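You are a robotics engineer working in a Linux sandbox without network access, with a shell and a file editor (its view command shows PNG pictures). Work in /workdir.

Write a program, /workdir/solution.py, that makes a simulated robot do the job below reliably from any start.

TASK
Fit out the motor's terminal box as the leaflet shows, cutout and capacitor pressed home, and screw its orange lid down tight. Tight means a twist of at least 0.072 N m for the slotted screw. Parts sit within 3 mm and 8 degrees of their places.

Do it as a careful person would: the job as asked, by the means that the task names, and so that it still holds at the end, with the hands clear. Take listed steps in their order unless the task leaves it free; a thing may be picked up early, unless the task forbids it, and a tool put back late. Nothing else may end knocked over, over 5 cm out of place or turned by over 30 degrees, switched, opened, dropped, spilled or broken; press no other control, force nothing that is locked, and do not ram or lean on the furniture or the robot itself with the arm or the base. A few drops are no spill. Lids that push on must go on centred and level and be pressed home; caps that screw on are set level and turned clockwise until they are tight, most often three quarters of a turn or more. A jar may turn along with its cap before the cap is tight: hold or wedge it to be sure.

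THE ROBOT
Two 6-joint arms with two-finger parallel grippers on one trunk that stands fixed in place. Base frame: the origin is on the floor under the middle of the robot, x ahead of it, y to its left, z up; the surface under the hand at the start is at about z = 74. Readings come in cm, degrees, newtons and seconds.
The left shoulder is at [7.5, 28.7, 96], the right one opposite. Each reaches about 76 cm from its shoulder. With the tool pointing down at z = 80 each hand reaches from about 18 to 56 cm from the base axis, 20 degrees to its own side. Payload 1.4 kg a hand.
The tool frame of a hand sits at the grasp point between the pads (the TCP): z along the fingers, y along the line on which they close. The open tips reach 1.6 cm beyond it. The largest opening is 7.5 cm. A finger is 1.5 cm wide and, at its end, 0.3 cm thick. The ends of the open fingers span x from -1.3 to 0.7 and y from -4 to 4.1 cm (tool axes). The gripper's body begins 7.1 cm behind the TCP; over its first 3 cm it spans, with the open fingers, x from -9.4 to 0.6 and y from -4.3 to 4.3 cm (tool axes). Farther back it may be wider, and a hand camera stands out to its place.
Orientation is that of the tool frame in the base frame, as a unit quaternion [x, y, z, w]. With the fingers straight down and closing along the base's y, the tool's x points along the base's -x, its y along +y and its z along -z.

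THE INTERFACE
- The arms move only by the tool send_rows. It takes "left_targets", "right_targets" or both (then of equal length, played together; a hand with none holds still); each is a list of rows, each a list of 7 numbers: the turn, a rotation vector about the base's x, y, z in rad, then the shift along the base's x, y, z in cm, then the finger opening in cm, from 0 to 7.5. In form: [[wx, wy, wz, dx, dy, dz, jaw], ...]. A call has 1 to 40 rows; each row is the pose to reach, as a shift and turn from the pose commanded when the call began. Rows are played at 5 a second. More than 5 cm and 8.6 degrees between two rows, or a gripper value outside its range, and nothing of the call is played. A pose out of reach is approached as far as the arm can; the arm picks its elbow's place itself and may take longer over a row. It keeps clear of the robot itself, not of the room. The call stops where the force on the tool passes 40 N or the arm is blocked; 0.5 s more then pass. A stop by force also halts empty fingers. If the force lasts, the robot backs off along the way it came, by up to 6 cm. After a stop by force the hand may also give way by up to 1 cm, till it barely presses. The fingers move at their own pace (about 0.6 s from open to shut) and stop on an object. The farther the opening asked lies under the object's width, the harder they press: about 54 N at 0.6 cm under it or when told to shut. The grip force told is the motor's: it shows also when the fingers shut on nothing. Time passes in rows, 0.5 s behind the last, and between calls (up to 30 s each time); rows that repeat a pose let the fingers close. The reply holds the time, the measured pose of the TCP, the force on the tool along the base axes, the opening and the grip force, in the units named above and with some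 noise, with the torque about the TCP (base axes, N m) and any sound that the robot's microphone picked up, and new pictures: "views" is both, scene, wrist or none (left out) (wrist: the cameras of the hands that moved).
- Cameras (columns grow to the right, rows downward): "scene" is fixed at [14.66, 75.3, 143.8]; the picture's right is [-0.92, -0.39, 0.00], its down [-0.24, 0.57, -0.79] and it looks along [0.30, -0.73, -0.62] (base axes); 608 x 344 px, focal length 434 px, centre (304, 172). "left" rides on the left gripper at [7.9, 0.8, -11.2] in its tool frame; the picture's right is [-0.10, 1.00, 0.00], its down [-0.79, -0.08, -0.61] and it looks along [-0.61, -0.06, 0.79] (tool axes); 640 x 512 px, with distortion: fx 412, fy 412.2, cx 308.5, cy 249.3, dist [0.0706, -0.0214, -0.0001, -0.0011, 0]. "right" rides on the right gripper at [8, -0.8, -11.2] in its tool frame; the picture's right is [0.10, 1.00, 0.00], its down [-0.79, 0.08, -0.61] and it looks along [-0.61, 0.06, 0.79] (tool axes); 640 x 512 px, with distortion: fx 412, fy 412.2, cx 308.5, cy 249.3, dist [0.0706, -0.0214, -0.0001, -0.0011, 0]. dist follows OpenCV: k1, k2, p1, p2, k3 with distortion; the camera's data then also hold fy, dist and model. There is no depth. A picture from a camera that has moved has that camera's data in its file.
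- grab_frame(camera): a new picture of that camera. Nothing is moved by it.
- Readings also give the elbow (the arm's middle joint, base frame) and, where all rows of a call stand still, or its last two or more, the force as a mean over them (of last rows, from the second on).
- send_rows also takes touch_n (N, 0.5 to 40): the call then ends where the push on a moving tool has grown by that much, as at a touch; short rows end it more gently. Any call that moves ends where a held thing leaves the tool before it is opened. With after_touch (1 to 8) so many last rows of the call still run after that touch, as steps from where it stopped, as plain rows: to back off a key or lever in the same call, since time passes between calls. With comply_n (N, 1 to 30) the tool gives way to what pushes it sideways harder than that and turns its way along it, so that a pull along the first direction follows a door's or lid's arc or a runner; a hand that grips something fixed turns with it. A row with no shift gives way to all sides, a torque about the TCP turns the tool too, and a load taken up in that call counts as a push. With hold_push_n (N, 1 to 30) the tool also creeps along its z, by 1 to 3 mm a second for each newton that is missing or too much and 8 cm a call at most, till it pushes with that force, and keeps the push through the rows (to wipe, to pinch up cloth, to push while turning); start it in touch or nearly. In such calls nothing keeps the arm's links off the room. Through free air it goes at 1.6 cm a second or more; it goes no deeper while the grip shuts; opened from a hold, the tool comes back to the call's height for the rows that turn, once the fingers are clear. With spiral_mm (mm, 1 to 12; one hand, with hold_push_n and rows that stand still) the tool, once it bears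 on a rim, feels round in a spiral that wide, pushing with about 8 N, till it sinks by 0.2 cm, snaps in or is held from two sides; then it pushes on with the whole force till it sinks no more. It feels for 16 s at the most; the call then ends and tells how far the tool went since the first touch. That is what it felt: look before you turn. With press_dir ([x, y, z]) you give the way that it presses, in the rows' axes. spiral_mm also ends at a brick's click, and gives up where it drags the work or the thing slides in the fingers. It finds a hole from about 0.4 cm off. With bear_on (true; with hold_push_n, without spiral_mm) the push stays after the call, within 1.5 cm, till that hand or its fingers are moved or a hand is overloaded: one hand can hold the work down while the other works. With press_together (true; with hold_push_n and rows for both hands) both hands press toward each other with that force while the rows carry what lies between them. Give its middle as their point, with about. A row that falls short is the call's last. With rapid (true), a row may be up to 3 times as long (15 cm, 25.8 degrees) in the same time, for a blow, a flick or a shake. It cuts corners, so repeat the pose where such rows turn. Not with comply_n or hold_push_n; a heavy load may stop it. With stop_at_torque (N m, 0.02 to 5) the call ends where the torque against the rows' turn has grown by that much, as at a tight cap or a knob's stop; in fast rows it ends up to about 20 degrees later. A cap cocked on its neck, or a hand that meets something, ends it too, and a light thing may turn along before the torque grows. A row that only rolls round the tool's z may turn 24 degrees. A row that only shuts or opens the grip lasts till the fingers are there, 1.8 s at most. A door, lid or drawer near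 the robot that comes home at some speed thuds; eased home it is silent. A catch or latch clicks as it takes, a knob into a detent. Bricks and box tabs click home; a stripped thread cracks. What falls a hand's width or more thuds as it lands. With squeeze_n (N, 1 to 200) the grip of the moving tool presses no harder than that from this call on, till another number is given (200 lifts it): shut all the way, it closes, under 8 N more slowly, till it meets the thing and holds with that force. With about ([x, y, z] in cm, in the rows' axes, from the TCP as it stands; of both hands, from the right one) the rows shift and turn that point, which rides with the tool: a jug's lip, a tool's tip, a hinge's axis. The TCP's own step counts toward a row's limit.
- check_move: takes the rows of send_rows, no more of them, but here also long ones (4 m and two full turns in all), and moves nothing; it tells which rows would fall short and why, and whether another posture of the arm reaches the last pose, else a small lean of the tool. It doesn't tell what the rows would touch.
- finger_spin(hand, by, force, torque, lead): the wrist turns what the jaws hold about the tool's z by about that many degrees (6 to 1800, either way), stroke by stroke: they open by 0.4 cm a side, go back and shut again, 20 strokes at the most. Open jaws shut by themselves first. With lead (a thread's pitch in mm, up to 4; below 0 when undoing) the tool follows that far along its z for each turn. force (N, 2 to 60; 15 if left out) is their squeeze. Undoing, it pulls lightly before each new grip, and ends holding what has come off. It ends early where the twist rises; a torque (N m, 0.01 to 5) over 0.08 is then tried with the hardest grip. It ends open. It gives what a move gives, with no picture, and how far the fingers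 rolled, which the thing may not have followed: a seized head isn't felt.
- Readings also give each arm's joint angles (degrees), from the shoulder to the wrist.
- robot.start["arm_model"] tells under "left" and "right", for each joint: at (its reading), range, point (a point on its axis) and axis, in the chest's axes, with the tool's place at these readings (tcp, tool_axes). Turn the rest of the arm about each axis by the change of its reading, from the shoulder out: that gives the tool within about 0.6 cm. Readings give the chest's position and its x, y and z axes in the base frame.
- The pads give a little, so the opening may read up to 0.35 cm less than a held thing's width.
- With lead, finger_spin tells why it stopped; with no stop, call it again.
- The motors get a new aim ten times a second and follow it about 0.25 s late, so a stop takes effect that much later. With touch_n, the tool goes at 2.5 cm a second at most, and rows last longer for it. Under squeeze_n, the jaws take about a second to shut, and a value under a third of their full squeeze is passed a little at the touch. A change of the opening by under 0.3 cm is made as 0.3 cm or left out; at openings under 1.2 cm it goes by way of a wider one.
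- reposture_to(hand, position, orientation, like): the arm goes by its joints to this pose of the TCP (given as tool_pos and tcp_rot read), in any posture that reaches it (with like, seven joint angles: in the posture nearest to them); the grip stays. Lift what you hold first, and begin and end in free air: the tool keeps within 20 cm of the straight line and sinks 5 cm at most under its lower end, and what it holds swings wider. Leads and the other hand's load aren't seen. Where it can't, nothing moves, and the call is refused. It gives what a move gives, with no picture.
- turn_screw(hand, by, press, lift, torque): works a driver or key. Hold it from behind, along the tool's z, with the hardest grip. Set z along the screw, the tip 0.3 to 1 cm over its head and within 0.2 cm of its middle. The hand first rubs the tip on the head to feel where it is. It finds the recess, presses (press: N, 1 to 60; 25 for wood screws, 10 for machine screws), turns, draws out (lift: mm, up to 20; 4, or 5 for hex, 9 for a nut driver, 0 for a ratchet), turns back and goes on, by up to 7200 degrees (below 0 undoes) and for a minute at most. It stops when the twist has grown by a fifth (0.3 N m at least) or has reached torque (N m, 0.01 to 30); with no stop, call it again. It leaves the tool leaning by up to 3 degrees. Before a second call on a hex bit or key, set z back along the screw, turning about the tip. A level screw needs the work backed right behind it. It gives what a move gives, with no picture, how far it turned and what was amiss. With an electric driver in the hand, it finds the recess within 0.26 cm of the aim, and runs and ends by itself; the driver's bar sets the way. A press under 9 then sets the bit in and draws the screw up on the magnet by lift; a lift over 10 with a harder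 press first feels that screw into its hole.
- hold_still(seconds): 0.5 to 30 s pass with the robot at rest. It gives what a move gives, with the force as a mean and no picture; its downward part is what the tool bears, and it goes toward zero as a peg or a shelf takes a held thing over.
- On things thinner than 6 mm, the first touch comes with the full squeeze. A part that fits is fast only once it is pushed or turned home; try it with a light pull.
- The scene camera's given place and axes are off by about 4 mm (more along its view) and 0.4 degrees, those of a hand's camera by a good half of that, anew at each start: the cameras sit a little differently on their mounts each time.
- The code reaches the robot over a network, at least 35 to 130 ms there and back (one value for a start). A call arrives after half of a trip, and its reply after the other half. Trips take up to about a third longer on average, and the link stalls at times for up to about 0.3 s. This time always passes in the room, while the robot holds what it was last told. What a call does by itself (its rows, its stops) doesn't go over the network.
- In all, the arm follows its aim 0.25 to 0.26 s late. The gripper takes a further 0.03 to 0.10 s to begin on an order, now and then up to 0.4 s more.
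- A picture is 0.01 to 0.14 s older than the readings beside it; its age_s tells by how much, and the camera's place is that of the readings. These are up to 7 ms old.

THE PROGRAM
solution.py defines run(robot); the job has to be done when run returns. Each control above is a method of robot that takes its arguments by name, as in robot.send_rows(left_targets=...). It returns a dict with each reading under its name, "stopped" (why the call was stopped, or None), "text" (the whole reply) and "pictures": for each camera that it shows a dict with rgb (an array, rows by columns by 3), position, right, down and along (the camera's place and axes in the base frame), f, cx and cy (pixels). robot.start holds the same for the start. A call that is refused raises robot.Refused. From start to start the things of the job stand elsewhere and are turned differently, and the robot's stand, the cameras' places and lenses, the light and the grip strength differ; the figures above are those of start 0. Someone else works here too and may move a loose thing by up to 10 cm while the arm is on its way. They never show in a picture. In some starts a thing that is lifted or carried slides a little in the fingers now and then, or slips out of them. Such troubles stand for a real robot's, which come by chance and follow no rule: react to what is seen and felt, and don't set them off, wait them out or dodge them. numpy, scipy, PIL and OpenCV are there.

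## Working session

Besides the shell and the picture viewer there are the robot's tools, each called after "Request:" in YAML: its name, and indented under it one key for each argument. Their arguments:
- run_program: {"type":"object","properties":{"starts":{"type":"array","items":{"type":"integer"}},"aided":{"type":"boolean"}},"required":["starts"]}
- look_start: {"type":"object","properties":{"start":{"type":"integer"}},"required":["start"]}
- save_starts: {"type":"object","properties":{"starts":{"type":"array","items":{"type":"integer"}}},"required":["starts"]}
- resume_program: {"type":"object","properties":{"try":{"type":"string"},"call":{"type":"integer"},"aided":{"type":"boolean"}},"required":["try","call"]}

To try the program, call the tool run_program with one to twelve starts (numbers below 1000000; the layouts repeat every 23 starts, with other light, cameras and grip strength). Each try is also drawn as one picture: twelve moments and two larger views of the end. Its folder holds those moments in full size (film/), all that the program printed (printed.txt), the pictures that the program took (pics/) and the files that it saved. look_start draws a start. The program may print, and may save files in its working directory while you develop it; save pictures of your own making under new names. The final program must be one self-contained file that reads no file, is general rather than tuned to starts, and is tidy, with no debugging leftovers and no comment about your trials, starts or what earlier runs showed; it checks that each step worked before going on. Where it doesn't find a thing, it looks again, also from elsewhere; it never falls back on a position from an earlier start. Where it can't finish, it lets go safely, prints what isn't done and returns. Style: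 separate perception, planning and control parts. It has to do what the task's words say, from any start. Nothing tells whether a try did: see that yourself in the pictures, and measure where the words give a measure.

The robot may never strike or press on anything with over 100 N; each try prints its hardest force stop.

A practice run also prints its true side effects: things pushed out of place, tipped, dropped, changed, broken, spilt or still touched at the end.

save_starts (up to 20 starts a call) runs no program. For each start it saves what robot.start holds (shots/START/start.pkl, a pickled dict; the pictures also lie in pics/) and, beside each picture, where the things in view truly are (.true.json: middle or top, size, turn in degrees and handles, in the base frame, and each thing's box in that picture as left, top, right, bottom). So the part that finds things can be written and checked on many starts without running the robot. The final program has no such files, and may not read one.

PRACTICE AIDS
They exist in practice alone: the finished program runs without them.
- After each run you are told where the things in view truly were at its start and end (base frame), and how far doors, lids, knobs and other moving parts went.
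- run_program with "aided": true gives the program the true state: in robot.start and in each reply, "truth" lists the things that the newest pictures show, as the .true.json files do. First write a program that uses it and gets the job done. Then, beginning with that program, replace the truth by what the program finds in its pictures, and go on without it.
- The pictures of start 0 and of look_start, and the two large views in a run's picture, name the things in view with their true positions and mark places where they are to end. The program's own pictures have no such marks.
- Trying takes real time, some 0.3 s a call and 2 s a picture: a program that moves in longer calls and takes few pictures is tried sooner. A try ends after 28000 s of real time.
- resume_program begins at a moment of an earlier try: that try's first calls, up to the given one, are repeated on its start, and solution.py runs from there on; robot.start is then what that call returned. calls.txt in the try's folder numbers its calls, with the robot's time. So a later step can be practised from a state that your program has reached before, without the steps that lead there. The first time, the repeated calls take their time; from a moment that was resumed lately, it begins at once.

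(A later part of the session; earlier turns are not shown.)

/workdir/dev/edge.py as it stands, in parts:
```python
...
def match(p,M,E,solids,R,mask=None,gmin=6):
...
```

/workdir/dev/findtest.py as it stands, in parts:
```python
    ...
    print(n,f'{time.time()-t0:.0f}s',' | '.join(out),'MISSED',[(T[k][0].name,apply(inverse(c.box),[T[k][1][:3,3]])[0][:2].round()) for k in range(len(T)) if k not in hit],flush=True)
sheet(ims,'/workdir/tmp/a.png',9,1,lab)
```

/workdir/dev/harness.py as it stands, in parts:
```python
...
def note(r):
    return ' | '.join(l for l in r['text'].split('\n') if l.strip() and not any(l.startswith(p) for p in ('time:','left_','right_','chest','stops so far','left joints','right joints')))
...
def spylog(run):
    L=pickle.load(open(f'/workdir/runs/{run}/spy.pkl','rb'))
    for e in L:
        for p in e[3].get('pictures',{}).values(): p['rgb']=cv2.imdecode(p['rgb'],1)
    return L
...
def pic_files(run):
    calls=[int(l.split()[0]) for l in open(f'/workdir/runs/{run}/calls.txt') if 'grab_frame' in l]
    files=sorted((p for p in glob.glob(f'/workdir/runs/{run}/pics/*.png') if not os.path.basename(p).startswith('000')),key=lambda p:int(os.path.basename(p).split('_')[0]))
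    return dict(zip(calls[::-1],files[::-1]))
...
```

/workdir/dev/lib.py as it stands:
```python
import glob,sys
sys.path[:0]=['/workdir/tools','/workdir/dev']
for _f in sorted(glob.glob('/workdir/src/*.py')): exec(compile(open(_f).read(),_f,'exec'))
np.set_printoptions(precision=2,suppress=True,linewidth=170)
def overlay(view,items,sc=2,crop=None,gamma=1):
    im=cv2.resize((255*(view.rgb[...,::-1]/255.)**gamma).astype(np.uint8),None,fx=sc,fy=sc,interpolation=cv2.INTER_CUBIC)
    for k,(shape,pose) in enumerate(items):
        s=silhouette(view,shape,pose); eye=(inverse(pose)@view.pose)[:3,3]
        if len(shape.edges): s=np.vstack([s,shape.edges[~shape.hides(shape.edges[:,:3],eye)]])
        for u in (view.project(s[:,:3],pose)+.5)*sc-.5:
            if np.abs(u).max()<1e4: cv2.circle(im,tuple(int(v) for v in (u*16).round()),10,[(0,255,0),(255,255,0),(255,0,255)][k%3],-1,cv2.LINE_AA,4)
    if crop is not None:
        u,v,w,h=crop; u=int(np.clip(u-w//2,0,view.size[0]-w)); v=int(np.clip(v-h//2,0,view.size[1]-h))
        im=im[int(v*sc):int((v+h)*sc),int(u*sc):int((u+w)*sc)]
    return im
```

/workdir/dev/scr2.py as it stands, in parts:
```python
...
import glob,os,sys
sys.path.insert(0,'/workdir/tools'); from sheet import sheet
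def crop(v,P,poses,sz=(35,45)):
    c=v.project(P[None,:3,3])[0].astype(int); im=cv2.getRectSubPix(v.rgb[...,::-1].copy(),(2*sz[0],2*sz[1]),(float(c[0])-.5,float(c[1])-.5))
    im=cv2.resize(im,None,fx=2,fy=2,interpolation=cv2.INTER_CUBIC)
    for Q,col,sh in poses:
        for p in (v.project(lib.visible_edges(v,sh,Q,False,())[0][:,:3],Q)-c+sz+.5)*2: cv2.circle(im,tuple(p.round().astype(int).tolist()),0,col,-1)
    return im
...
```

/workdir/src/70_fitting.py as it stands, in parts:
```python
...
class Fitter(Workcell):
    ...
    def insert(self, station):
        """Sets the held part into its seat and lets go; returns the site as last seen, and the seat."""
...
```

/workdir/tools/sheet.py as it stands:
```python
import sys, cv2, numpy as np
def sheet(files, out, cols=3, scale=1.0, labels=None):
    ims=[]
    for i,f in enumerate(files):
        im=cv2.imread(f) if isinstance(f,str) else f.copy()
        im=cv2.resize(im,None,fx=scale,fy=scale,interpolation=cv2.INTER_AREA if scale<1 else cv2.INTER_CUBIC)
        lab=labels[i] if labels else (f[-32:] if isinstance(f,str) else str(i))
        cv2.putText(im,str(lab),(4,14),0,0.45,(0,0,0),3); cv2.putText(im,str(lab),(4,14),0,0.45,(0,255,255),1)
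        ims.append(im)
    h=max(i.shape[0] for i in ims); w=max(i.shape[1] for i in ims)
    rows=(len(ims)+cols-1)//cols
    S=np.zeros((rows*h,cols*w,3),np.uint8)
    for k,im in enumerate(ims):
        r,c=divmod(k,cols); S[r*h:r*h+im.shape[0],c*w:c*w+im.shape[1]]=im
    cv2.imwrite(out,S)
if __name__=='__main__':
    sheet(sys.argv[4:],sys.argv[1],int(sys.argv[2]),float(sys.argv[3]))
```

Request:
run_program:
  starts: [40,46,48,50,52,56,58,59,61,62,64,65]
  aided: true

```text
start 40: the program ran to its end; ended at 3095 s after 1411 calls; force stops 0; side effects: none; picture: runs/066_start40/film.png
truly, at the start (base frame, cm): terminal block middle [31.7, 24.0, 74.7], turned -136.0 degrees; cable grommet middle [50.4, 28.9, 74.9], turned 2.0 degrees; hooded box lid middle [66.9, -28.8, 75.7], turned 102.0 degrees; thermal cutout middle [59.2, 31.0, 74.9], turned -147.0 degrees; run capacitor middle [43.8, 25.1, 75.5], turned -155.0 degrees; slotted screw middle [30.3, -16.9, 74.4], turned -95.0 degrees; slotted screw middle [41.0, 11.1, 74.4], turned 87.0 degrees; slotted screw middle [37.0, -22.4, 74.3], turned 58.0 degrees; slotted screw middle [40.0, -33.2, 74.4], turned 178.0 degrees; open pump motor middle [50.5, -0.9, 81.3], turned -90.0 degrees; flat screwdriver middle [60.0, 23.2, 85.3], turned -86.0 degrees; blue wound pole middle [40.1, -45.0, 76.8], turned 0.0 degrees
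truly, at the end (base frame, cm): cable grommet middle [50.5, -6.2, 87.6], turned -90.0 degrees; hooded box lid middle [50.5, 0.0, 89.9], turned 89.0 degrees; slotted screw middle [46.2, -5.5, 88.5], turned -172.0 degrees; slotted screw middle [54.8, -5.6, 88.5], turned -93.0 degrees; slotted screw middle [46.2, 5.5, 88.5], turned 148.0 degrees; blue wound pole middle [40.1, -45.0, 76.8], turned 0.0 degrees; yellow wound pole middle [40.1, -52.0, 76.8], turned 0.0 degrees; red wound pole middle [40.1, -59.0, 76.8], turned 0.0 degrees; blue wound pole middle [47.1, -45.0, 76.8], turned 0.0 degrees; yellow wound pole middle [47.1, -52.0, 76.8], turned 0.0 degrees; red wound pole middle [47.1, -59.0, 76.8], turned 0.0 degrees; cross screwdriver middle [57.7, -45.5, 84.8], turned -107.0 degrees
0:141 1:210 2:269 3:379 4:471 5:597 6:706 7:786 8:892 9:1004 10:1377 11:2042 12:2404 13:3084 cpu 194
14 ['255:stopped in row 6 (right hand): the held thin', '273:the lid is not in the fingers as it should b', '627:stopped in row 13 (right hand): the torque g', '634:stopped in row 11 (right hand): the torque g', '641:stopped in row 3 (right hand): the torque gr', '648:stopped in row 3 (right hand): the torque gr', '941:stopped in row 6 (left hand): the held thing', '948:stopped in row 3 (left hand): the torque gre']

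start 46: the program ran to its end; ended at 3260 s after 1535 calls; force stops 0; side effects: none; picture: runs/066_start46/film.png
truly, at the start (base frame, cm): terminal block middle [41.1, 12.1, 74.7], turned 88.0 degrees; cable grommet middle [29.9, 19.4, 74.9], turned -162.0 degrees; hooded box lid middle [60.3, -17.1, 75.7], turned 174.0 degrees; thermal cutout middle [40.2, 34.3, 74.8], turned -170.0 degrees; run capacitor middle [31.5, 6.4, 75.5], turned 4.0 degrees; slotted screw middle [30.8, 28.5, 74.4], turned 167.0 degrees; slotted screw middle [38.1, -1.2, 74.4], turned -68.0 degrees; slotted screw middle [32.9, -10.0, 74.3], turned 148.0 degrees; slotted screw middle [37.0, -14.5, 74.3], turned 166.0 degrees; open pump motor middle [50.5, 9.1, 81.3], turned -90.0 degrees; blue wound pole middle [40.1, -35.0, 76.8], turned 0.0 degrees; blue wound pole middle [47.1, -35.0, 76.8], turned 0.0 degrees; yellow wound pole middle [40.1, -42.0, 76.8], turned 0.0 degrees; flat screwdriver middle [60.0, 33.2, 85.3], turned -86.0 degrees
truly, at the end (base frame, cm): hooded box lid middle [50.5, 10.0, 89.9], turned -91.0 degrees; slotted screw middle [46.2, 4.5, 88.5], turned -158.0 degrees; slotted screw middle [46.2, 15.5, 88.5], turned -146.0 degrees; slotted screw middle [54.8, 15.5, 88.5], turned 115.0 degrees; red wound pole middle [40.1, -49.0, 76.8], turned 0.0 degrees; yellow wound pole middle [40.1, -42.0, 76.8], turned 0.0 degrees; blue wound pole middle [40.1, -35.0, 76.8], turned 0.0 degrees; red wound pole middle [47.1, -49.0, 76.8], turned 0.0 degrees; yellow wound pole middle [47.1, -42.0, 76.8], turned 0.0 degrees; blue wound pole middle [47.1, -35.0, 76.8], turned 0.0 degrees; cross screwdriver middle [57.7, -35.5, 84.8], turned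 -107.0 degrees
0:127 1:263 2:437 3:526 4:571 5:684 6:871 7:942 8:1038 9:1218 10:1605 11:2212 12:2599 13:3250 cpu 271
14 ['583:the fingers did not close on the screw as th', '769:stopped in row 6 (right hand): the torque gr', '778:stopped in row 3 (right hand): the torque gr', '1063:stopped in row 3 (left hand): the torque gre', '1070:stopped in row 3 (left hand): the torque gre', '1172:stopped in row 13 (left hand): the torque gr', '1179:stopped in row 7 (left hand): the held thing', '1186:stopped in row 7 (left hand): the held thing']

start 48: the program ran to its end; ended at 2468 s after 1078 calls; force stops 0; side effects: none; picture: runs/066_start48/film.png
truly, at the start (base frame, cm): terminal block middle [21.0, 62.3, 74.7], turned 24.0 degrees; cable grommet middle [11.7, 60.5, 74.9], turned 143.0 degrees; hooded box lid middle [52.4, 33.7, 75.7], turned 117.0 degrees; thermal cutout middle [-6.1, 60.1, 74.9], turned 122.0 degrees; run capacitor middle [5.4, 62.4, 75.5], turned -120.0 degrees; slotted screw middle [27.1, 24.7, 74.4], turned -153.0 degrees; open pump motor middle [29.3, 49.2, 81.3], turned -45.0 degrees; flat screwdriver middle [18.9, 72.9, 85.3], turned -41.0 degrees; red wound pole middle [63.0, 0.8, 76.8], turned 45.0 degrees; yellow wound pole middle [58.1, 5.8, 76.8], turned 45.0 degrees; leaflet middle [51.3, 69.9, 87.3], turned -34.0 degrees; blue wound pole middle [53.1, 10.7, 76.8], turned 45.0 degrees
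truly, at the end (base frame, cm): cable grommet middle [33.0, 45.4, 87.6], turned 135.0 degrees; hooded box lid middle [28.6, 49.9, 89.9], turned 135.0 degrees; slotted screw middle [21.7, 50.7, 88.5], turned 133.0 degrees; open pump motor middle [29.3, 49.2, 81.3], turned -45.0 degrees; flat screwdriver middle [18.9, 72.9, 85.3], turned -41.0 degrees; leaflet middle [51.3, 69.9, 87.3], turned -34.0 degrees
0:133 1:256 2:310 3:369 4:417 5:481 6:599 7:706 8:1016 FAIL set screw 4: no screw was found 10:1690 11:2078 12:2462 FAIL tighten the screw in hole 3: there is no screw in this hole cpu 230
15 ['428:stopped in row 1 (left hand): the held thing', "434:a pose was out of the left arm's reach", "440:a pose was out of the left arm's reach", "446:a pose was out of the left arm's reach", "452:a pose was out of the left arm's reach", '474:the screw is not in the fingers as it should', '655:no screw was found', '786:stopped in row 3 (left hand): the torque gre']

start 50: the program ran to its end; ended at 3072 s after 1309 calls; force stops 0; side effects: none; picture: runs/066_start50/film.png
truly, at the start (base frame, cm): terminal block middle [35.9, 6.1, 74.7], turned 180.0 degrees; cable grommet middle [33.9, -13.7, 74.9], turned -34.0 degrees; hooded box lid middle [53.6, -30.8, 75.7], turned -82.0 degrees; thermal cutout middle [61.4, 31.4, 74.9], turned 158.0 degrees; run capacitor middle [31.1, 30.4, 75.5], turned -16.0 degrees; slotted screw middle [33.1, -4.5, 74.3], turned -113.0 degrees; slotted screw middle [38.9, -8.4, 74.3], turned -95.0 degrees; slotted screw middle [33.6, -25.1, 74.4], turned 21.0 degrees; slotted screw middle [39.9, -4.0, 74.4], turned 22.0 degrees; open pump motor middle [50.5, -0.9, 81.3], turned -90.0 degrees; flat screwdriver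 middle [60.0, 23.2, 85.3], turned -86.0 degrees
truly, at the end (base frame, cm): cable grommet middle [50.5, -6.2, 87.6], turned -90.0 degrees; hooded box lid middle [50.5, 0.0, 89.9], turned 89.0 degrees; slotted screw middle [46.2, -5.5, 88.5], turned -175.0 degrees; slotted screw middle [46.2, 5.5, 88.5], turned -172.0 degrees; slotted screw middle [54.8, 5.5, 88.5], turned 144.0 degrees; blue wound pole middle [40.1, -45.0, 76.8], turned 0.0 degrees; yellow wound pole middle [40.1, -52.0, 76.8], turned 0.0 degrees; red wound pole middle [40.1, -59.0, 76.8], turned 0.0 degrees; blue wound pole middle [47.1, -45.0, 76.8], turned 0.0 degrees; yellow wound pole middle [47.1, -52.0, 76.8], turned 0.0 degrees; red wound pole middle [47.1, -59.0, 76.8], turned 0.0 degrees; cross screwdriver middle [57.7, -45.5, 84.8], turned -107.0 degrees
0:135 1:210 2:387 3:483 4:534 5:592 6:666 7:742 8:834 9:966 10:1339 11:2048 12:2415 13:3060 cpu 171
9 ['593:stopped in row 11 (right hand): the torque g', '600:stopped in row 3 (right hand): the torque gr', '607:stopped in row 3 (right hand): the torque gr', '905:stopped in row 6 (left hand): the torque gre', '912:stopped in row 3 (left hand): the torque gre', '1022:stopped in row 9 (left hand): the torque gre', '1029:stopped in row 7 (left hand): the torque gre', '1290:stopped in row 7 (right hand): the torque gr']

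start 52: the program ran to its end; ended at 3373 s after 1550 calls; force stops 1, the hardest at 40 N; side effects: none; picture: runs/066_start52/film.png
truly, at the start (base frame, cm): terminal block middle [38.4, -10.6, 74.7], turned -107.0 degrees; cable grommet middle [33.3, 11.4, 74.9], turned -93.0 degrees; hooded box lid middle [54.1, -24.9, 75.7], turned -178.0 degrees; thermal cutout middle [55.4, 27.9, 74.9], turned -138.0 degrees; run capacitor middle [44.4, 15.1, 75.5], turned -148.0 degrees; slotted screw middle [36.4, -24.4, 74.4], turned -72.0 degrees; slotted screw middle [39.7, 1.9, 74.3], turned 167.0 degrees; slotted screw middle [49.9, -37.8, 74.4], turned 154.0 degrees; open pump motor middle [50.5, -5.9, 81.3], turned -90.0 degrees; flat screwdriver middle [60.0, 18.2, 85.3], turned -86.0 degrees; blue wound pole middle [40.1, -50.0, 76.8], turned 0.0 degrees
truly, at the end (base frame, cm): hooded box lid middle [50.5, -5.0, 89.9], turned -91.0 degrees; slotted screw middle [46.2, -10.5, 88.5], turned -90.0 degrees; slotted screw middle [54.8, 0.4, 88.5], turned -69.0 degrees; slotted screw middle [46.2, 0.5, 88.5], turned -144.0 degrees; blue wound pole middle [40.1, -50.0, 76.8], turned 0.0 degrees; yellow wound pole middle [40.1, -57.0, 76.8], turned 0.0 degrees; red wound pole middle [40.1, -64.0, 76.8], turned 0.0 degrees; blue wound pole middle [47.1, -50.0, 76.8], turned 0.0 degrees; yellow wound pole middle [47.1, -57.0, 76.8], turned 0.0 degrees; cross screwdriver middle [57.7, -50.5, 84.8], turned -107.0 degrees; red wound pole middle [47.1, -64.0, 76.8], turned 0.0 degrees
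0:137 1:223 2:342 3:409 4:447 5:512 6:641 7:709 8:840 9:1345 10:1694 11:2341 12:2728 13:3363 cpu 236
15 ['462:the fingers did not close on the screw as th', '502:stopped in row 1 (right hand): the force on ', '524:the fingers did not close on the screw as th', '683:the screw does not go in', '822:stopped in row 12 (right hand): the torque g', '829:stopped in row 3 (right hand): the torque gr', '836:stopped in row 3 (right hand): the torque gr', '1025:stopped in row 1 (left hand): the held thing']

start 56: the program ran to its end; ended at 4157 s after 2020 calls; force stops 0; side effects: none; picture: runs/066_start56/film.png
truly, at the start (base frame, cm): terminal block middle [34.1, -2.1, 74.7], turned -159.0 degrees; cable grommet middle [40.0, 9.3, 74.9], turned 54.0 degrees; hooded box lid middle [58.9, -30.8, 75.7], turned 9.0 degrees; run capacitor middle [34.6, 5.8, 75.5], turned -91.0 degrees; slotted screw middle [45.9, -37.1, 74.3], turned -163.0 degrees; slotted screw middle [39.6, -9.6, 74.3], turned -177.0 degrees; slotted screw middle [49.5, -36.3, 74.3], turned 143.0 degrees; slotted screw middle [33.8, -11.7, 74.3], turned -97.0 degrees; yellow wound pole middle [40.1, -52.0, 76.8], turned 0.0 degrees; blue wound pole middle [40.1, -45.0, 76.8], turned 0.0 degrees; red wound pole middle [40.1, -59.0, 76.8], turned 0.0 degrees; open pump motor middle [50.5, -0.9, 81.3], turned -90.0 degrees; yellow wound pole middle [47.1, -52.0, 76.8], turned 0.0 degrees; blue wound pole middle [47.1, -45.0, 76.8], turned 0.0 degrees; red wound pole middle [47.1, -59.0, 76.8], turned 0.0 degrees; cross screwdriver middle [57.7, -45.5, 84.8], turned -107.0 degrees
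truly, at the end (base frame, cm): cable grommet middle [50.5, -6.2, 87.6], turned 89.0 degrees; hooded box lid middle [50.6, 0.0, 89.9], turned 90.0 degrees; slotted screw middle [38.8, 9.1, 74.3], turned 93.0 degrees; blue wound pole middle [40.1, -45.0, 76.8], turned 0.0 degrees; yellow wound pole middle [40.1, -52.0, 76.8], turned 0.0 degrees; red wound pole middle [40.1, -59.0, 76.8], turned 0.0 degrees; blue wound pole middle [47.1, -45.0, 76.8], turned 0.0 degrees; yellow wound pole middle [47.1, -52.0, 76.8], turned 0.0 degrees; red wound pole middle [47.1, -59.0, 76.8], turned 0.0 degrees; cross screwdriver middle [57.7, -45.5, 84.8], turned -107.0 degrees
0:132 1:202 2:283 3:352 4:414 5:477 6:577 7:1001 FAIL set screw 3: the screw does not go in FAIL set screw 4: the screw does not go in 10:3494 FAIL tighten the screw in hole 4: there is no screw in this hole FAIL tighten the screw in hole 2: there is no screw in this hole 13:4148 cpu 483
29 ['267:the screw is no longer where it was', '348:the fingers do not get around the screw', '368:the fingers do not get around the screw', '390:the fingers do not get around the screw', '410:the fingers do not get around the screw', '430:the fingers do not get around the screw', '451:the fingers do not get around the screw', '516:the fingers do not get around the screw']

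start 58: the program ran to its end; ended at 3506 s after 1575 calls; force stops 0; side effects: none; picture: runs/066_start58/film.png
truly, at the start (base frame, cm): terminal block middle [59.5, 14.8, 74.7], turned -143.0 degrees; cable grommet middle [33.3, 20.7, 74.9], turned 25.0 degrees; hooded box lid middle [52.6, -21.7, 75.7], turned 103.0 degrees; thermal cutout middle [47.6, 15.3, 74.9], turned 137.0 degrees; run capacitor middle [32.5, 6.4, 75.5], turned -149.0 degrees; slotted screw middle [32.5, -5.1, 74.4], turned 170.0 degrees; slotted screw middle [36.2, -1.4, 74.3], turned 134.0 degrees; slotted screw middle [66.0, -27.7, 74.3], turned 36.0 degrees; slotted screw middle [38.5, -6.0, 74.3], turned 150.0 degrees; open pump motor middle [50.5, -0.9, 81.3], turned -90.0 degrees; blue wound pole middle [40.1, -45.0, 76.8], turned 0.0 degrees; flat screwdriver middle [60.0, 23.2, 85.3], turned -86.0 degrees; blue wound pole middle [47.1, -45.0, 76.8], turned 0.0 degrees; cross screwdriver middle [57.7, -45.5, 84.8], turned -107.0 degrees
truly, at the end (base frame, cm): hooded box lid middle [50.5, -0.1, 89.9], turned 89.0 degrees; slotted screw middle [46.2, 5.4, 88.5], turned -142.0 degrees; slotted screw middle [54.8, -5.6, 88.5], turned -77.0 degrees; slotted screw middle [54.8, 5.4, 88.5], turned 115.0 degrees; slotted screw middle [46.2, -5.6, 88.5], turned -107.0 degrees; blue wound pole middle [40.1, -45.0, 76.8], turned 0.0 degrees; yellow wound pole middle [40.1, -52.0, 76.8], turned 0.0 degrees; red wound pole middle [40.1, -59.0, 76.8], turned 0.0 degrees; blue wound pole middle [47.1, -45.0, 76.8], turned 0.0 degrees; yellow wound pole middle [47.1, -52.0, 76.8], turned 0.0 degrees; red wound pole middle [47.1, -59.0, 76.8], turned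 0.0 degrees; cross screwdriver middle [57.7, -45.5, 84.8], turned -107.0 degrees
0:128 1:243 2:325 3:393 4:474 5:550 6:662 7:782 8:1314 9:1442 10:1824 11:2518 12:2867 13:3497 cpu 258
11 ['540:the screw does not go in', '667:the screw does not go in', '886:stopped in row 13 (right hand): the held thi', '894:stopped in row 6 (right hand): the torque gr', '901:stopped in row 7 (right hand): the torque gr', '1198:stopped in row 2 (left hand): the torque gre', '1205:stopped in row 3 (left hand): the torque gre', '1312:stopped in row 8 (left hand): the torque gre']

start 59: the program ran to its end; ended at 1990 s after 973 calls; force stops 1, the hardest at 43 N; side effects: tb motor was pushed out of place; picture: runs/066_start59/film.png
truly, at the start (base frame, cm): terminal block middle [60.3, 14.0, 74.7], turned -160.0 degrees; cable grommet middle [30.5, 30.4, 74.9], turned 29.0 degrees; hooded box lid middle [54.1, -28.2, 75.7], turned 4.0 degrees; thermal cutout middle [40.6, 1.2, 74.9], turned -88.0 degrees; run capacitor middle [50.4, 22.9, 75.5], turned -164.0 degrees; slotted screw middle [61.9, -18.5, 74.4], turned -46.0 degrees; slotted screw middle [36.7, -17.9, 74.3], turned 152.0 degrees; slotted screw middle [35.7, 4.5, 74.4], turned -69.0 degrees; slotted screw middle [35.4, -2.0, 74.3], turned -178.0 degrees; open pump motor middle [50.5, -0.9, 81.3], turned -90.0 degrees; flat screwdriver middle [60.0, 23.2, 85.3], turned -86.0 degrees
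truly, at the end (base frame, cm): cable grommet middle [52.4, 18.5, 87.6], turned 143.0 degrees; hooded box lid middle [47.4, 22.0, 89.9], turned 144.0 degrees; slotted screw middle [49.3, 15.4, 88.5], turned -142.0 degrees; slotted screw middle [40.4, 21.9, 89.0], turned -102.0 degrees; blue wound pole middle [40.1, -45.0, 76.8], turned 0.0 degrees; yellow wound pole middle [40.1, -52.0, 76.8], turned 0.0 degrees; red wound pole middle [40.1, -59.0, 76.8], turned 0.0 degrees; blue wound pole middle [47.1, -45.0, 76.8], turned 0.0 degrees; yellow wound pole middle [47.1, -52.0, 76.8], turned 0.0 degrees; red wound pole middle [47.1, -59.0, 76.8], turned 0.0 degrees; cross screwdriver middle [57.7, -45.5, 84.8], turned -107.0 degrees; open pump motor middle [48.1, 21.6, 81.3], turned -36.0 degrees
0:130 1:236 2:334 3:431 4:495 5:572 6:705 7:765 8:878 9:1037 10:1396 FAIL tighten the screw in hole 4: the box does not look as expected FAIL tighten the screw in hole 2: the box does not look as expected FAIL tighten the screw in hole 3: the box does not look as expected cpu 211
17 ['78:the terminal block is not in the fingers as ', '652:stopped in row 5 (right hand): the torque gr', '659:stopped in row 4 (right hand): the torque gr', '866:stopped in row 1 (left hand): the held thing', "884:a screw's head cannot be gripped", "904:a screw's head cannot be gripped", "924:a screw's head cannot be gripped", '928:the box does not look as expected']

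start 61: the program ran to its end; ended at 3016 s after 1421 calls; force stops 1, the hardest at 40 N; side effects: none; picture: runs/066_start61/film.png
truly, at the start (base frame, cm): terminal block middle [38.5, 4.1, 74.7], turned -163.0 degrees; cable grommet middle [36.3, -21.7, 74.9], turned -35.0 degrees; hooded box lid middle [48.7, -30.4, 75.7], turned 70.0 degrees; thermal cutout middle [45.4, 31.3, 74.9], turned 167.0 degrees; run capacitor middle [48.4, 23.8, 75.5], turned 89.0 degrees; slotted screw middle [38.6, 17.3, 74.4], turned 5.0 degrees; slotted screw middle [39.5, -3.4, 74.3], turned 166.0 degrees; slotted screw middle [37.8, -8.3, 74.3], turned 160.0 degrees; slotted screw middle [29.9, -2.8, 74.3], turned 136.0 degrees; open pump motor middle [50.5, -0.9, 81.3], turned -90.0 degrees; flat screwdriver middle [60.0, 23.2, 85.3], turned -86.0 degrees
truly, at the end (base frame, cm): hooded box lid middle [50.6, 0.1, 89.9], turned -90.0 degrees; slotted screw middle [46.2, 5.5, 88.5], turned 67.0 degrees; slotted screw middle [54.8, 5.6, 89.0], turned 142.0 degrees; slotted screw middle [46.3, -5.5, 88.5], turned -84.0 degrees; slotted screw middle [54.8, -5.4, 88.5], turned -80.0 degrees; blue wound pole middle [40.1, -45.0, 76.8], turned 0.0 degrees; yellow wound pole middle [40.1, -52.0, 76.8], turned 0.0 degrees; red wound pole middle [40.1, -59.0, 76.8], turned 0.0 degrees; blue wound pole middle [47.1, -45.0, 76.8], turned 0.0 degrees; yellow wound pole middle [47.1, -52.0, 76.8], turned 0.0 degrees; red wound pole middle [47.1, -59.0, 76.8], turned 0.0 degrees; cross screwdriver middle [57.7, -45.5, 84.8], turned -107.0 degrees
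0:128 1:201 2:250 3:384 4:448 5:513 6:574 7:656 8:732 FAIL set screw 4: no screw was found 10:1864 FAIL tighten the screw in hole 4: there is no screw in this hole 12:2225 13:3007 cpu 216
12 ['481:stopped in row 11 (left hand): the force on ', '607:no view of [86.  9.] can be had', '758:no screw was found', '876:stopped in row 4 (right hand): the torque gr', '884:stopped in row 3 (right hand): the torque gr', '891:stopped in row 3 (right hand): the torque gr', '897:there is no screw in this hole', '1008:stopped in row 15 (left hand): the torque gr']

start 62: the program ran to its end; ended at 2746 s after 1204 calls; force stops 0; side effects: none; picture: runs/066_start62/film.png
truly, at the start (base frame, cm): terminal block middle [20.3, -25.3, 74.7], turned 113.0 degrees; cable grommet middle [39.2, -14.9, 74.9], turned 176.0 degrees; hooded box lid middle [32.2, -55.4, 75.7], turned 156.0 degrees; thermal cutout middle [45.6, 3.0, 74.9], turned -172.0 degrees; run capacitor middle [47.1, -8.2, 75.5], turned 140.0 degrees; slotted screw middle [48.3, -43.4, 74.4], turned 15.0 degrees; slotted screw middle [45.9, -40.5, 74.3], turned 84.0 degrees; slotted screw middle [26.9, -46.3, 74.3], turned 164.0 degrees; slotted screw middle [27.2, -18.2, 74.3], turned -10.0 degrees; open pump motor middle [42.1, -29.3, 81.3], turned -135.0 degrees; cross screwdriver middle [15.7, -65.9, 84.8], turned -152.0 degrees; blue wound pole middle [8.6, -58.1, 76.8], turned -45.0 degrees; yellow wound pole middle [-1.3, -58.1, 76.8], turned -45.0 degrees; yellow wound pole middle [3.6, -63.0, 76.8], turned -45.0 degrees
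truly, at the end (base frame, cm): terminal block middle [42.2, -24.8, 87.1], turned 45.0 degrees; hooded box lid middle [42.8, -28.6, 89.9], turned -136.0 degrees; slotted screw middle [49.7, -27.7, 88.5], turned -79.0 degrees; cross screwdriver middle [15.7, -65.9, 84.8], turned -152.0 degrees; blue wound pole middle [8.6, -58.1, 76.8], turned -45.0 degrees; yellow wound pole middle [3.6, -63.0, 76.8], turned -45.0 degrees; open pump motor middle [42.1, -29.2, 81.3], turned -135.0 degrees; yellow wound pole middle [-1.3, -58.1, 76.8], turned -45.0 degrees; insulating disc middle [8.8, -72.5, 74.9], turned -135.0 degrees; red wound pole middle [-1.3, -68.0, 76.8], turned -45.0 degrees
0:135 1:222 2:286 3:334 4:376 5:444 6:574 7:941 8:1006 9:1144 10:1498 11:1879 12:2303 13:2740 cpu 220
11 ['432:the screw does not go in', '703:stopped in row 12 (right hand): the torque g', '711:stopped in row 2 (right hand): the torque gr', '718:stopped in row 2 (right hand): the torque gr', '854:stopped in row 7 (right hand): the torque gr', '861:stopped in row 3 (right hand): the torque gr', '1026:stopped in row 7 (right hand): the torque gr', '1033:stopped in row 3 (right hand): the torque gr']

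start 64: the program ran to its end; ended at 3639 s after 1573 calls; force stops 0; side effects: none; picture: runs/066_start64/film.png
truly, at the start (base frame, cm): terminal block middle [57.9, 21.3, 74.7], turned -31.0 degrees; cable grommet middle [35.1, 32.0, 74.9], turned -118.0 degrees; hooded box lid middle [50.8, -0.2, 75.7], turned 178.0 degrees; thermal cutout middle [33.2, 42.8, 74.9], turned 54.0 degrees; run capacitor middle [40.8, 55.2, 75.5], turned -69.0 degrees; slotted screw middle [26.8, 9.2, 74.3], turned -85.0 degrees; slotted screw middle [32.6, 3.8, 74.4], turned 27.0 degrees; slotted screw middle [23.3, 4.0, 74.3], turned 101.0 degrees; yellow wound pole middle [42.1, -27.0, 76.8], turned 0.0 degrees; red wound pole middle [42.1, -34.0, 76.8], turned 0.0 degrees; yellow wound pole middle [35.1, -27.0, 76.8], turned 0.0 degrees; red wound pole middle [35.1, -34.0, 76.8], turned 0.0 degrees; blue wound pole middle [42.1, -20.0, 76.8], turned 0.0 degrees; blue wound pole middle [35.1, -20.0, 76.8], turned 0.0 degrees; cross screwdriver middle [52.7, -20.5, 84.8], turned -107.0 degrees; insulating disc middle [52.5, -30.0, 74.9], turned -90.0 degrees
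truly, at the end (base frame, cm): cable grommet middle [45.5, 18.8, 87.6], turned -90.0 degrees; hooded box lid middle [45.6, 25.0, 89.9], turned 90.0 degrees; slotted screw middle [40.5, 28.2, 89.3], turned -179.0 degrees; slotted screw middle [41.2, 30.5, 89.0], turned 159.0 degrees; slotted screw middle [41.3, 19.5, 88.5], turned -129.0 degrees; red wound pole middle [35.1, -34.0, 76.8], turned 0.0 degrees; slot wedge middle [34.5, -65.0, 77.1], turned 0.0 degrees; flat screwdriver middle [55.0, 48.2, 85.3], turned -86.0 degrees; yellow wound pole middle [35.1, -27.0, 76.8], turned 0.0 degrees; red wound pole middle [42.1, -34.0, 76.8], turned 0.0 degrees; slot wedge middle [39.5, -65.0, 77.1], turned 0.0 degrees; open pump motor middle [45.5, 24.1, 81.3], turned -90.0 degrees; yellow wound pole middle [42.1, -27.0, 76.8], turned 0.0 degrees; blue wound pole middle [35.1, -20.0, 76.8], turned 0.0 degrees
0:153 1:1582 2:1642 3:1705 4:1756 5:1824 6:1959 FAIL set screw 2: no screw was found FAIL set screw 3: no screw was found FAIL set screw 4: no screw was found 10:3628 FAIL tighten the screw in hole 4: there is no screw in this hole FAIL tighten the screw in hole 2: there is no screw in this hole FAIL tighten the screw in hole 3: there is no screw in this hole cpu 844
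18 ['81:stopped in row 5 (left hand): the held thing', '263:the terminal block does not get any nearer t', '416:the terminal block does not get any nearer t', '845:stopped in row 3 (left hand): the held thing', '882:the fingers did not close on the screw as th', '924:stopped in row 10 (left hand): the held thin', '972:the fingers did not close on the screw as th', '1002:the fingers did not close on the screw as th']

start 65: the program ran to its end; ended at 5966 s after 3201 calls; force stops 0; side effects: none; picture: runs/066_start65/film.png
truly, at the start (base frame, cm): terminal block middle [35.1, 8.3, 74.7], turned -117.0 degrees; cable grommet middle [44.3, -4.2, 74.9], turned 113.0 degrees; hooded box lid middle [65.3, -17.5, 75.7], turned 114.0 degrees; thermal cutout middle [46.1, 40.3, 74.9], turned -82.0 degrees; run capacitor middle [52.9, 31.8, 75.5], turned 31.0 degrees; slotted screw middle [39.8, -4.4, 74.3], turned 109.0 degrees; slotted screw middle [38.4, -9.7, 74.3], turned -114.0 degrees; slotted screw middle [44.1, 13.1, 74.3], turned 154.0 degrees; blue wound pole middle [45.1, -40.0, 76.8], turned 0.0 degrees; open pump motor middle [55.5, 4.1, 81.3], turned -90.0 degrees; blue wound pole middle [52.1, -40.0, 76.8], turned 0.0 degrees; yellow wound pole middle [45.1, -47.0, 76.8], turned 0.0 degrees; cross screwdriver middle [62.7, -40.5, 84.8], turned -107.0 degrees
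truly, at the end (base frame, cm): hooded box lid middle [55.5, 5.0, 89.9], turned 90.0 degrees; slotted screw middle [51.3, -0.5, 88.5], turned 148.0 degrees; slotted screw middle [34.1, -2.3, 74.3], turned 81.0 degrees; slotted screw middle [51.2, 10.5, 88.5], turned -179.0 degrees; yellow wound pole middle [45.1, -47.0, 76.8], turned 0.0 degrees; red wound pole middle [45.1, -54.0, 76.8], turned 0.0 degrees; blue wound pole middle [45.1, -40.0, 76.8], turned 0.0 degrees; yellow wound pole middle [52.1, -47.0, 76.8], turned 0.0 degrees; red wound pole middle [52.1, -54.0, 76.8], turned 0.0 degrees; blue wound pole middle [52.1, -40.0, 76.8], turned 0.0 degrees
0:146 1:215 2:264 3:314 4:391 5:542 6:647 7:762 FAIL set screw 3: the screw does not go in FAIL set screw 4: the screw does not go in 10:5391 FAIL tighten the screw in hole 4: there is no screw in this hole 12:5958 FAIL tighten the screw in hole 3: there is no screw in this hole cpu 825
25 ['223:the lid is not in the fingers as it should b', '523:the screw does not go in', '736:the screw does not go in', '869:the screw does not go in', '1076:the screw does not go in', '1249:the screw does not go in', '1382:the screw does not go in', '1517:the screw does not go in']
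```

```bash
cd /workdir; cat > tools/lg.sh <<'E'
#!/bin/bash
# usage: lg.sh run from to
awk -v a=$2 -v b=$3 '{ if (match($0,/^ *\[?[0-9]+ (t=|hold|aim)/)) { s=substr($0,RSTART,RLENGTH); gsub(/[^0-9]/,"",s); n=s+0 } if (n>=a && n<=b) print }' /workdir/runs/$1/log.txt | sed 's/  */ /g' | cut -c1-${W:-170}
E
chmod +x tools/lg.sh; tools/lg.sh 066_start48 405 480; echo; tools/lg.sh 066_start59 840 886
```

```text
 416 aim [-0.01 -0.02 0.24] off [-0.11 -0.23 2.91] site 0.78 part 0.86 [-0.23 1.32] (-4.3, 5.5, 0.4, 0, -159.0)
 418 aim [-0.01 -0.02 0.24] off [-0.23 -0.05 2.34] site 0.84 part 0.88 [-0.22 1.33] (-4.3, 5.5, 0.4, 0, -159.0)
 420 aim [-0.01 -0.02 0.24] off [ 0.29 -0.54 1.98] site 0.81 part 0.93 [-0.22 1.33] (-4.3, 5.5, 0.4, 0, -159.0)
 422 aim [-0.01 -0.02 0.24] off [ 0.61 -0.1 1.78] site 0.91 part 0.83 [-0.24 1.32] (-4.3, 5.5, 0.4, 0, -159.0)
 424 aim [-0.02 -0.08 0.29] off [-0.15 -0.03 2.39] site 0.83 part 0.83 [-0.23 1.33] (-4.3, 5.5, 0.4, 0, -159.0)
 426 aim [-0.02 -0.08 0.29] off [ 0.11 -0.14 1.02] site 0.70 part 0.94 [-0.23 1.33] (-4.3, 5.5, 0.4, 0, -159.0)
 [427 t=809.1] stopped in row 1 (left hand): the held thing left the tool; the commanded pose is now the measured one
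[428 t=810] TROUBLE stopped in row 1 (left hand): the held thing left the tool; the commanded pose is now the measured one
Trying again: stopped in row 1 (left hand): the held thing left the tool; the commanded pose is now the measured one.
[432 t=817] PLAN screw [18.55 34.39] rest 0 score 0.81 left stop [23.48 27.02] lean 35 cost 5.2 ASKEW tilt -0 yaw 21 o 3.0 true ([18.5, 34.1, 74.4], 79, -166.0)
 [433 t=826.9] left hand out of reach, approached as far as the arm can: row 8 (row 8: the arm would meet the robot's body; short by 0.6 cm and 3.0 degrees)
[434 t=828] TROUBLE a pose was out of the left arm's reach
Trying again: a pose was out of the left arm's reach.
[438 t=833] PLAN screw [18.71 34.34] rest 0 score 0.81 left stop [23.48 27.02] lean 35 cost 6.0 ASKEW tilt -2 yaw 27 o 3.0 true ([18.5, 34.1, 74.4], 79, -166.0)
 [439 t=843.0] left hand out of reach, approached as far as the arm can: row 9 (row 9: the arm would meet the robot's body; short by 0.2 cm and 5.0 degrees)
[440 t=844] TROUBLE a pose was out of the left arm's reach
Trying again: a pose was out of the left arm's reach.
[444 t=849] PLAN screw [18.64 34.4 ] rest 0 score 0.81 left stop [23.48 27.02] lean 35 cost 5.7 ASKEW tilt -3 yaw 21 o 3.0 true ([18.5, 34.1, 74.4], 79, -166.0)
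 [445 t=860.2] left hand out of reach, approached as far as the arm can: row 14 (row 14: the arm would meet the robot's body; short by 0.4 cm and 4.0 degrees)
[446 t=861] TROUBLE a pose was out of the left arm's reach
Trying again: a pose was out of the left arm's reach.
[450 t=866] PLAN screw [18.66 34.42] rest 0 score 0.81 left stop [28.48 22.02] lean 30 cost 5.1 ASKEW tilt 0 yaw 28 o 3.0 true ([18.5, 34.1, 74.4], 79, -166.0)
 [451 t=875.3] left hand out of reach, approached as far as the arm can: row 9 (row 9: the arm would meet the robot's body; short by 0.6 cm and 1.0 degrees)
[452 t=876] TROUBLE a pose was out of the left arm's reach
Trying again: a pose was out of the left arm's reach.
[460 t=897] PLAN screw [18.59 34.55] rest 0 score 0.81 left stop [28.48 22.02] lean 30 cost 6.1 ASKEW tilt -2 yaw 29 o 3.0 true ([18.5, 34.1, 74.4], 79, -166.0)
 again [ 0.15 0.21 -0.27 -0.01]
 tips [-0.77 0.64 1.13]
picked screw left w1.8 lean 30/30 cost 6.1 [-0.29 0.51 1.13] [-0.05 0.55 1.26] 0.81
 grip change [0. 0. 0.] [0. 0. 0.] goal
[474 t=934] TROUBLE the screw is not in the fingers as it should be
[479 t=941] put down [28.56 22.02]

 840 hold [0.07 0.09 0.25] 0.77 0.86 -> (40.0, False) [(-0.1, -107), (0.4, -18), (0.4, -66), (0.1, 43)]
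 854 hold [0.05 0.06 0.18] 0.77 0.89 -> (40.0, False) [(-0.1, -106), (0.4, -18), (0.4, -66), (0.1, 1)]
 864 hold [0.07 0.07 0.49] 0.68 0.84 [865 t=1804.6] stopped in row 1 (left hand): the held thing left the tool; the commanded pose is now the measured one
[866 t=1805] TROUBLE stopped in row 1 (left hand): the held thing left the tool; the commanded pose is now the measured one
 -> (0.0, False) [(-0.1, -106), (0.4, -18), (0.4, -66), (0.1, -38)]
[884 t=1842] TROUBLE a screw's head cannot be gripped
Trying again: a screw's head cannot be gripped.
[886 t=1844] STROKES ('left', 45, -45)
```

```bash
cd /workdir/dev; cat > /tmp/t.py <<'E'
import sys; sys.path.insert(0,'/workdir/dev')
from harness import *
L=spylog(sys.argv[1]); a,b=map(int,sys.argv[2:4]); h=sys.argv[4]
for n,k,kw,r,_ in L:
    if a<=n<=b and k!='grab_frame':
        rows=kw.get(h+'_targets'); 
        print(n,k[:6],r['time'],len(rows) if rows else '',r[h+'_tool_pos'],np.round(r[h+'_joint angles']).astype(int)[[0,1,3,4,5,6]],r[h+'_force'],r[h+'_opening'],note(r)[:90])
E
cp /tmp/t.py spyshow.py; python spyshow.py 066_start59 855 874 left; ../tools/lg.sh 066_start59 885 935 | grep -v "^ *[0-9]* hold"; grep -n "force on" ../runs/066_start59/log.txt | cut -c1-200; ls ../runs/066_start59/film
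```

```text
855 send_r 1790.1 9 [54.38, 5.7, 91.46] [ 18  46  62  46  48 -57] [-0.2, 2.0, 1.1] 0.77 
856 send_r 1791.1 1 [54.42, 5.61, 91.49] [ 18  46  62  47  48 -57] [1.1, 0.1, 0.2] 1.77 
857 send_r 1793.6 10 [53.73, 5.47, 92.49] [ 23  30  89  15  73 -14] [5.7, -1.1, 0.1] 1.77 
858 send_r 1797.2 15 [54.1, 5.34, 91.82] [ 23  31  90  12  73 -14] [1.3, -0.2, 0.9] 1.77 
860 send_r 1798.3 1 [54.22, 5.09, 91.9] [ 23  31  90  11  73 -14] [0.3, -0.2, 0.4] 0.0 
861 send_r 1799.3 1 [54.17, 5.29, 91.76] [ 23  31  90  12  74 -14] [0.5, 0.3, 0.1] 1.79 
862 send_r 1802.9 15 [54.02, 5.36, 91.8] [ 23  31  90  12  74 -14] [1.4, 1.3, 1.8] 1.79 
864 send_r 1804.0 1 [54.06, 5.35, 91.76] [ 23  31  91  11  74 -14] [2.3, -1.4, 0.0] 0.68 
865 send_r 1804.6 9 [53.68, 5.02, 91.45] [ 23  31  90  12  72 -15] [-1.5, 1.0, 0.5] 0.0 stopped in row 1 (left hand): the held thing left the tool; the commanded pose is now the 
866 repost 1805.4  [53.71, 5.01, 91.53] [ 23  31  90  12  72 -15] [-0.6, -0.4, 0.0] 0.0 
867 send_r 1811.0 1 [53.54, 4.82, 91.57] [ 23  31  90  12  70 -13] [1.2, 1.5, -1.0] 0.24 
868 send_r 1811.9 2 [53.3, 4.99, 91.71] [ 23  31  90  14  71 -12] [2.7, 0.9, -4.3] 0.29 
869 send_r 1815.5 15 [53.33, 4.97, 91.59] [ 23  31  90  14  70 -12] [1.2, 2.8, 3.5] 0.34 
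871 send_r 1819.2 15 [53.17, 5.14, 91.61] [ 22  31  89  15  69 -12] [1.6, 0.7, 3.7] 0.41 
873 send_r 1823.0 15 [53.13, 5.25, 91.62] [ 22  32  89  16  69 -12] [-0.3, 1.3, 4.8] 0.44 
[886 t=1844] STROKES ('left', 45, -45)
[904 t=1878] TROUBLE a screw's head cannot be gripped
Trying again: a screw's head cannot be gripped.
[906 t=1881] STROKES ('left', 45, -45)
[924 t=1915] TROUBLE a screw's head cannot be gripped
Trying again: a screw's head cannot be gripped.
[926 t=1918] STROKES ('left', 45, -45)
[928 t=1920] TROUBLE the box does not look as expected
 [931 t=1926.2] stopped in row 11 (left hand): the force on the tool passed its limit at 43 N (the readings are from after the stop); the commanded pose is now the measur
[932 t=1928] TROUBLE stopped in row 11 (left hand): the force on the tool passed its limit at 43 N (the readings are from after the stop); the commanded pose is now the m
Trying again: stopped in row 11 (left hand): the force on the tool passed its limit at 43 N (the readings are from after the stop); the commanded pose is now the measured
CHECKPOINT s11 call 935 t=1933.2
[935 t=1933] ===== tighten the screw in hole 2
[935 t=1933] STROKES ('left', 175, -40)
271:  [931 t=1926.2] stopped in row 11 (left hand): the force on the tool passed its limit at 43 N (the readings are from after the stop); the commanded pose is now the measured one
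272:[932 t=1928] TROUBLE stopped in row 11 (left hand): the force on the tool passed its limit at 43 N (the readings are from after the stop); the commanded pose is now the measured one
273:Trying again: stopped in row 11 (left hand): the force on the tool passed its limit at 43 N (the readings are from after the stop); the commanded pose is now the measured one.
00_0s.png
01_51s.png
02_94s.png
03_195s.png
04_327s.png
05_459s.png
06_711s.png
07_936s.png
08_1158s.png
09_1433s.png
10_1676s.png
11_1990s.png
```

```bash
cd /workdir/dev; python spyshow.py 066_start59 883 934 left | awk 'NR%4==1 || NR>26' | cut -c1-130; cat > pics.py <<'E'
import sys; sys.path.insert(0,'/workdir/dev'); sys.path.insert(0,'/workdir/tools')
from harness import *
from sheet import sheet
run=sys.argv[1]; calls=eval(sys.argv[2]); crop=eval(sys.argv[3]) if len(sys.argv)>3 else (200,200,440,400); sc=float(sys.argv[4]) if len(sys.argv)>4 else 1.6
F=pic_files(run); ims=[]
for n in calls:
    n=min(F,key=lambda k:abs(k-n)); im=cv2.imread(F[n])[crop[1]:crop[3],crop[0]:crop[2]]; im=cv2.resize(im,None,fx=sc,fy=sc,interpolation=cv2.INTER_CUBIC); cv2.putText(im,str(n),(5,20),0,.6,(0,255,0),2); ims.append(im)
sheet(ims,'/workdir/tmp/a.png',int(sys.argv[5]) if len(sys.argv)>5 else 3)
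E
python pics.py 066_start59 "[859,863,870,882,927,928]" "(190,150,430,350)"
```

```text
883 send_r 1842.0 15 [53.36, 5.66, 91.61] [ 21  34  85  20  65 -14] [-3.3, -1.2, 5.2] 0.54 
889 send_r 1851.6 15 [52.74, 5.51, 91.64] [23 30 92 13 72 -8] [2.7, 2.0, 4.2] 0.42 
897 send_r 1866.9 15 [52.81, 6.03, 91.66] [21 30 90 16 69 -9] [0.3, 0.3, 6.4] 0.53 
905 send_r 1880.0 4 [52.41, 6.18, 91.9] [ 21  31  87  21  67 -10] [-0.5, -3.1, -14.1] 0.58 
911 send_r 1890.6 15 [52.27, 5.98, 91.68] [22 28 94 12 73 -7] [-0.9, 1.7, 6.4] 0.48 
919 send_r 1907.0 15 [52.46, 6.37, 91.7] [21 29 92 15 70 -8] [-2.8, 1.4, 6.9] 0.56 
926 send_r 1917.6 2 [51.96, 6.49, 91.91] [21 30 90 19 69 -8] [-0.7, -1.0, -8.6] 0.59 
929 send_r 1922.5 4 [51.72, 6.34, 91.94] [ 21  31  86  25  69 -10] [1.0, -1.0, -11.5] 0.61 
930 send_r 1923.4 2 [51.72, 6.34, 91.91] [ 21  31  86  25  69 -10] [1.2, -0.7, -9.3] 0.61 
931 send_r 1926.2 20 [45.65, 28.2, 91.72] [ -5  18 100  40  72  -1] [-4.4, -2.2, -3.8] 0.73 stopped in row 11 (left hand): the for
932 repost 1927.5  [45.62, 28.13, 91.67] [ -5  18 100  40  72  -1] [-2.6, -0.4, -0.6] 0.73 
933 send_r 1928.7 3 [45.62, 28.14, 91.82] [-5 19 98 42 72 -1] [-3.4, -0.9, -12.4] 0.75 
934 send_r 1929.6 2 [45.64, 28.13, 91.82] [-5 19 98 42 72  0] [3.0, -1.1, -11.1] 0.77 
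```

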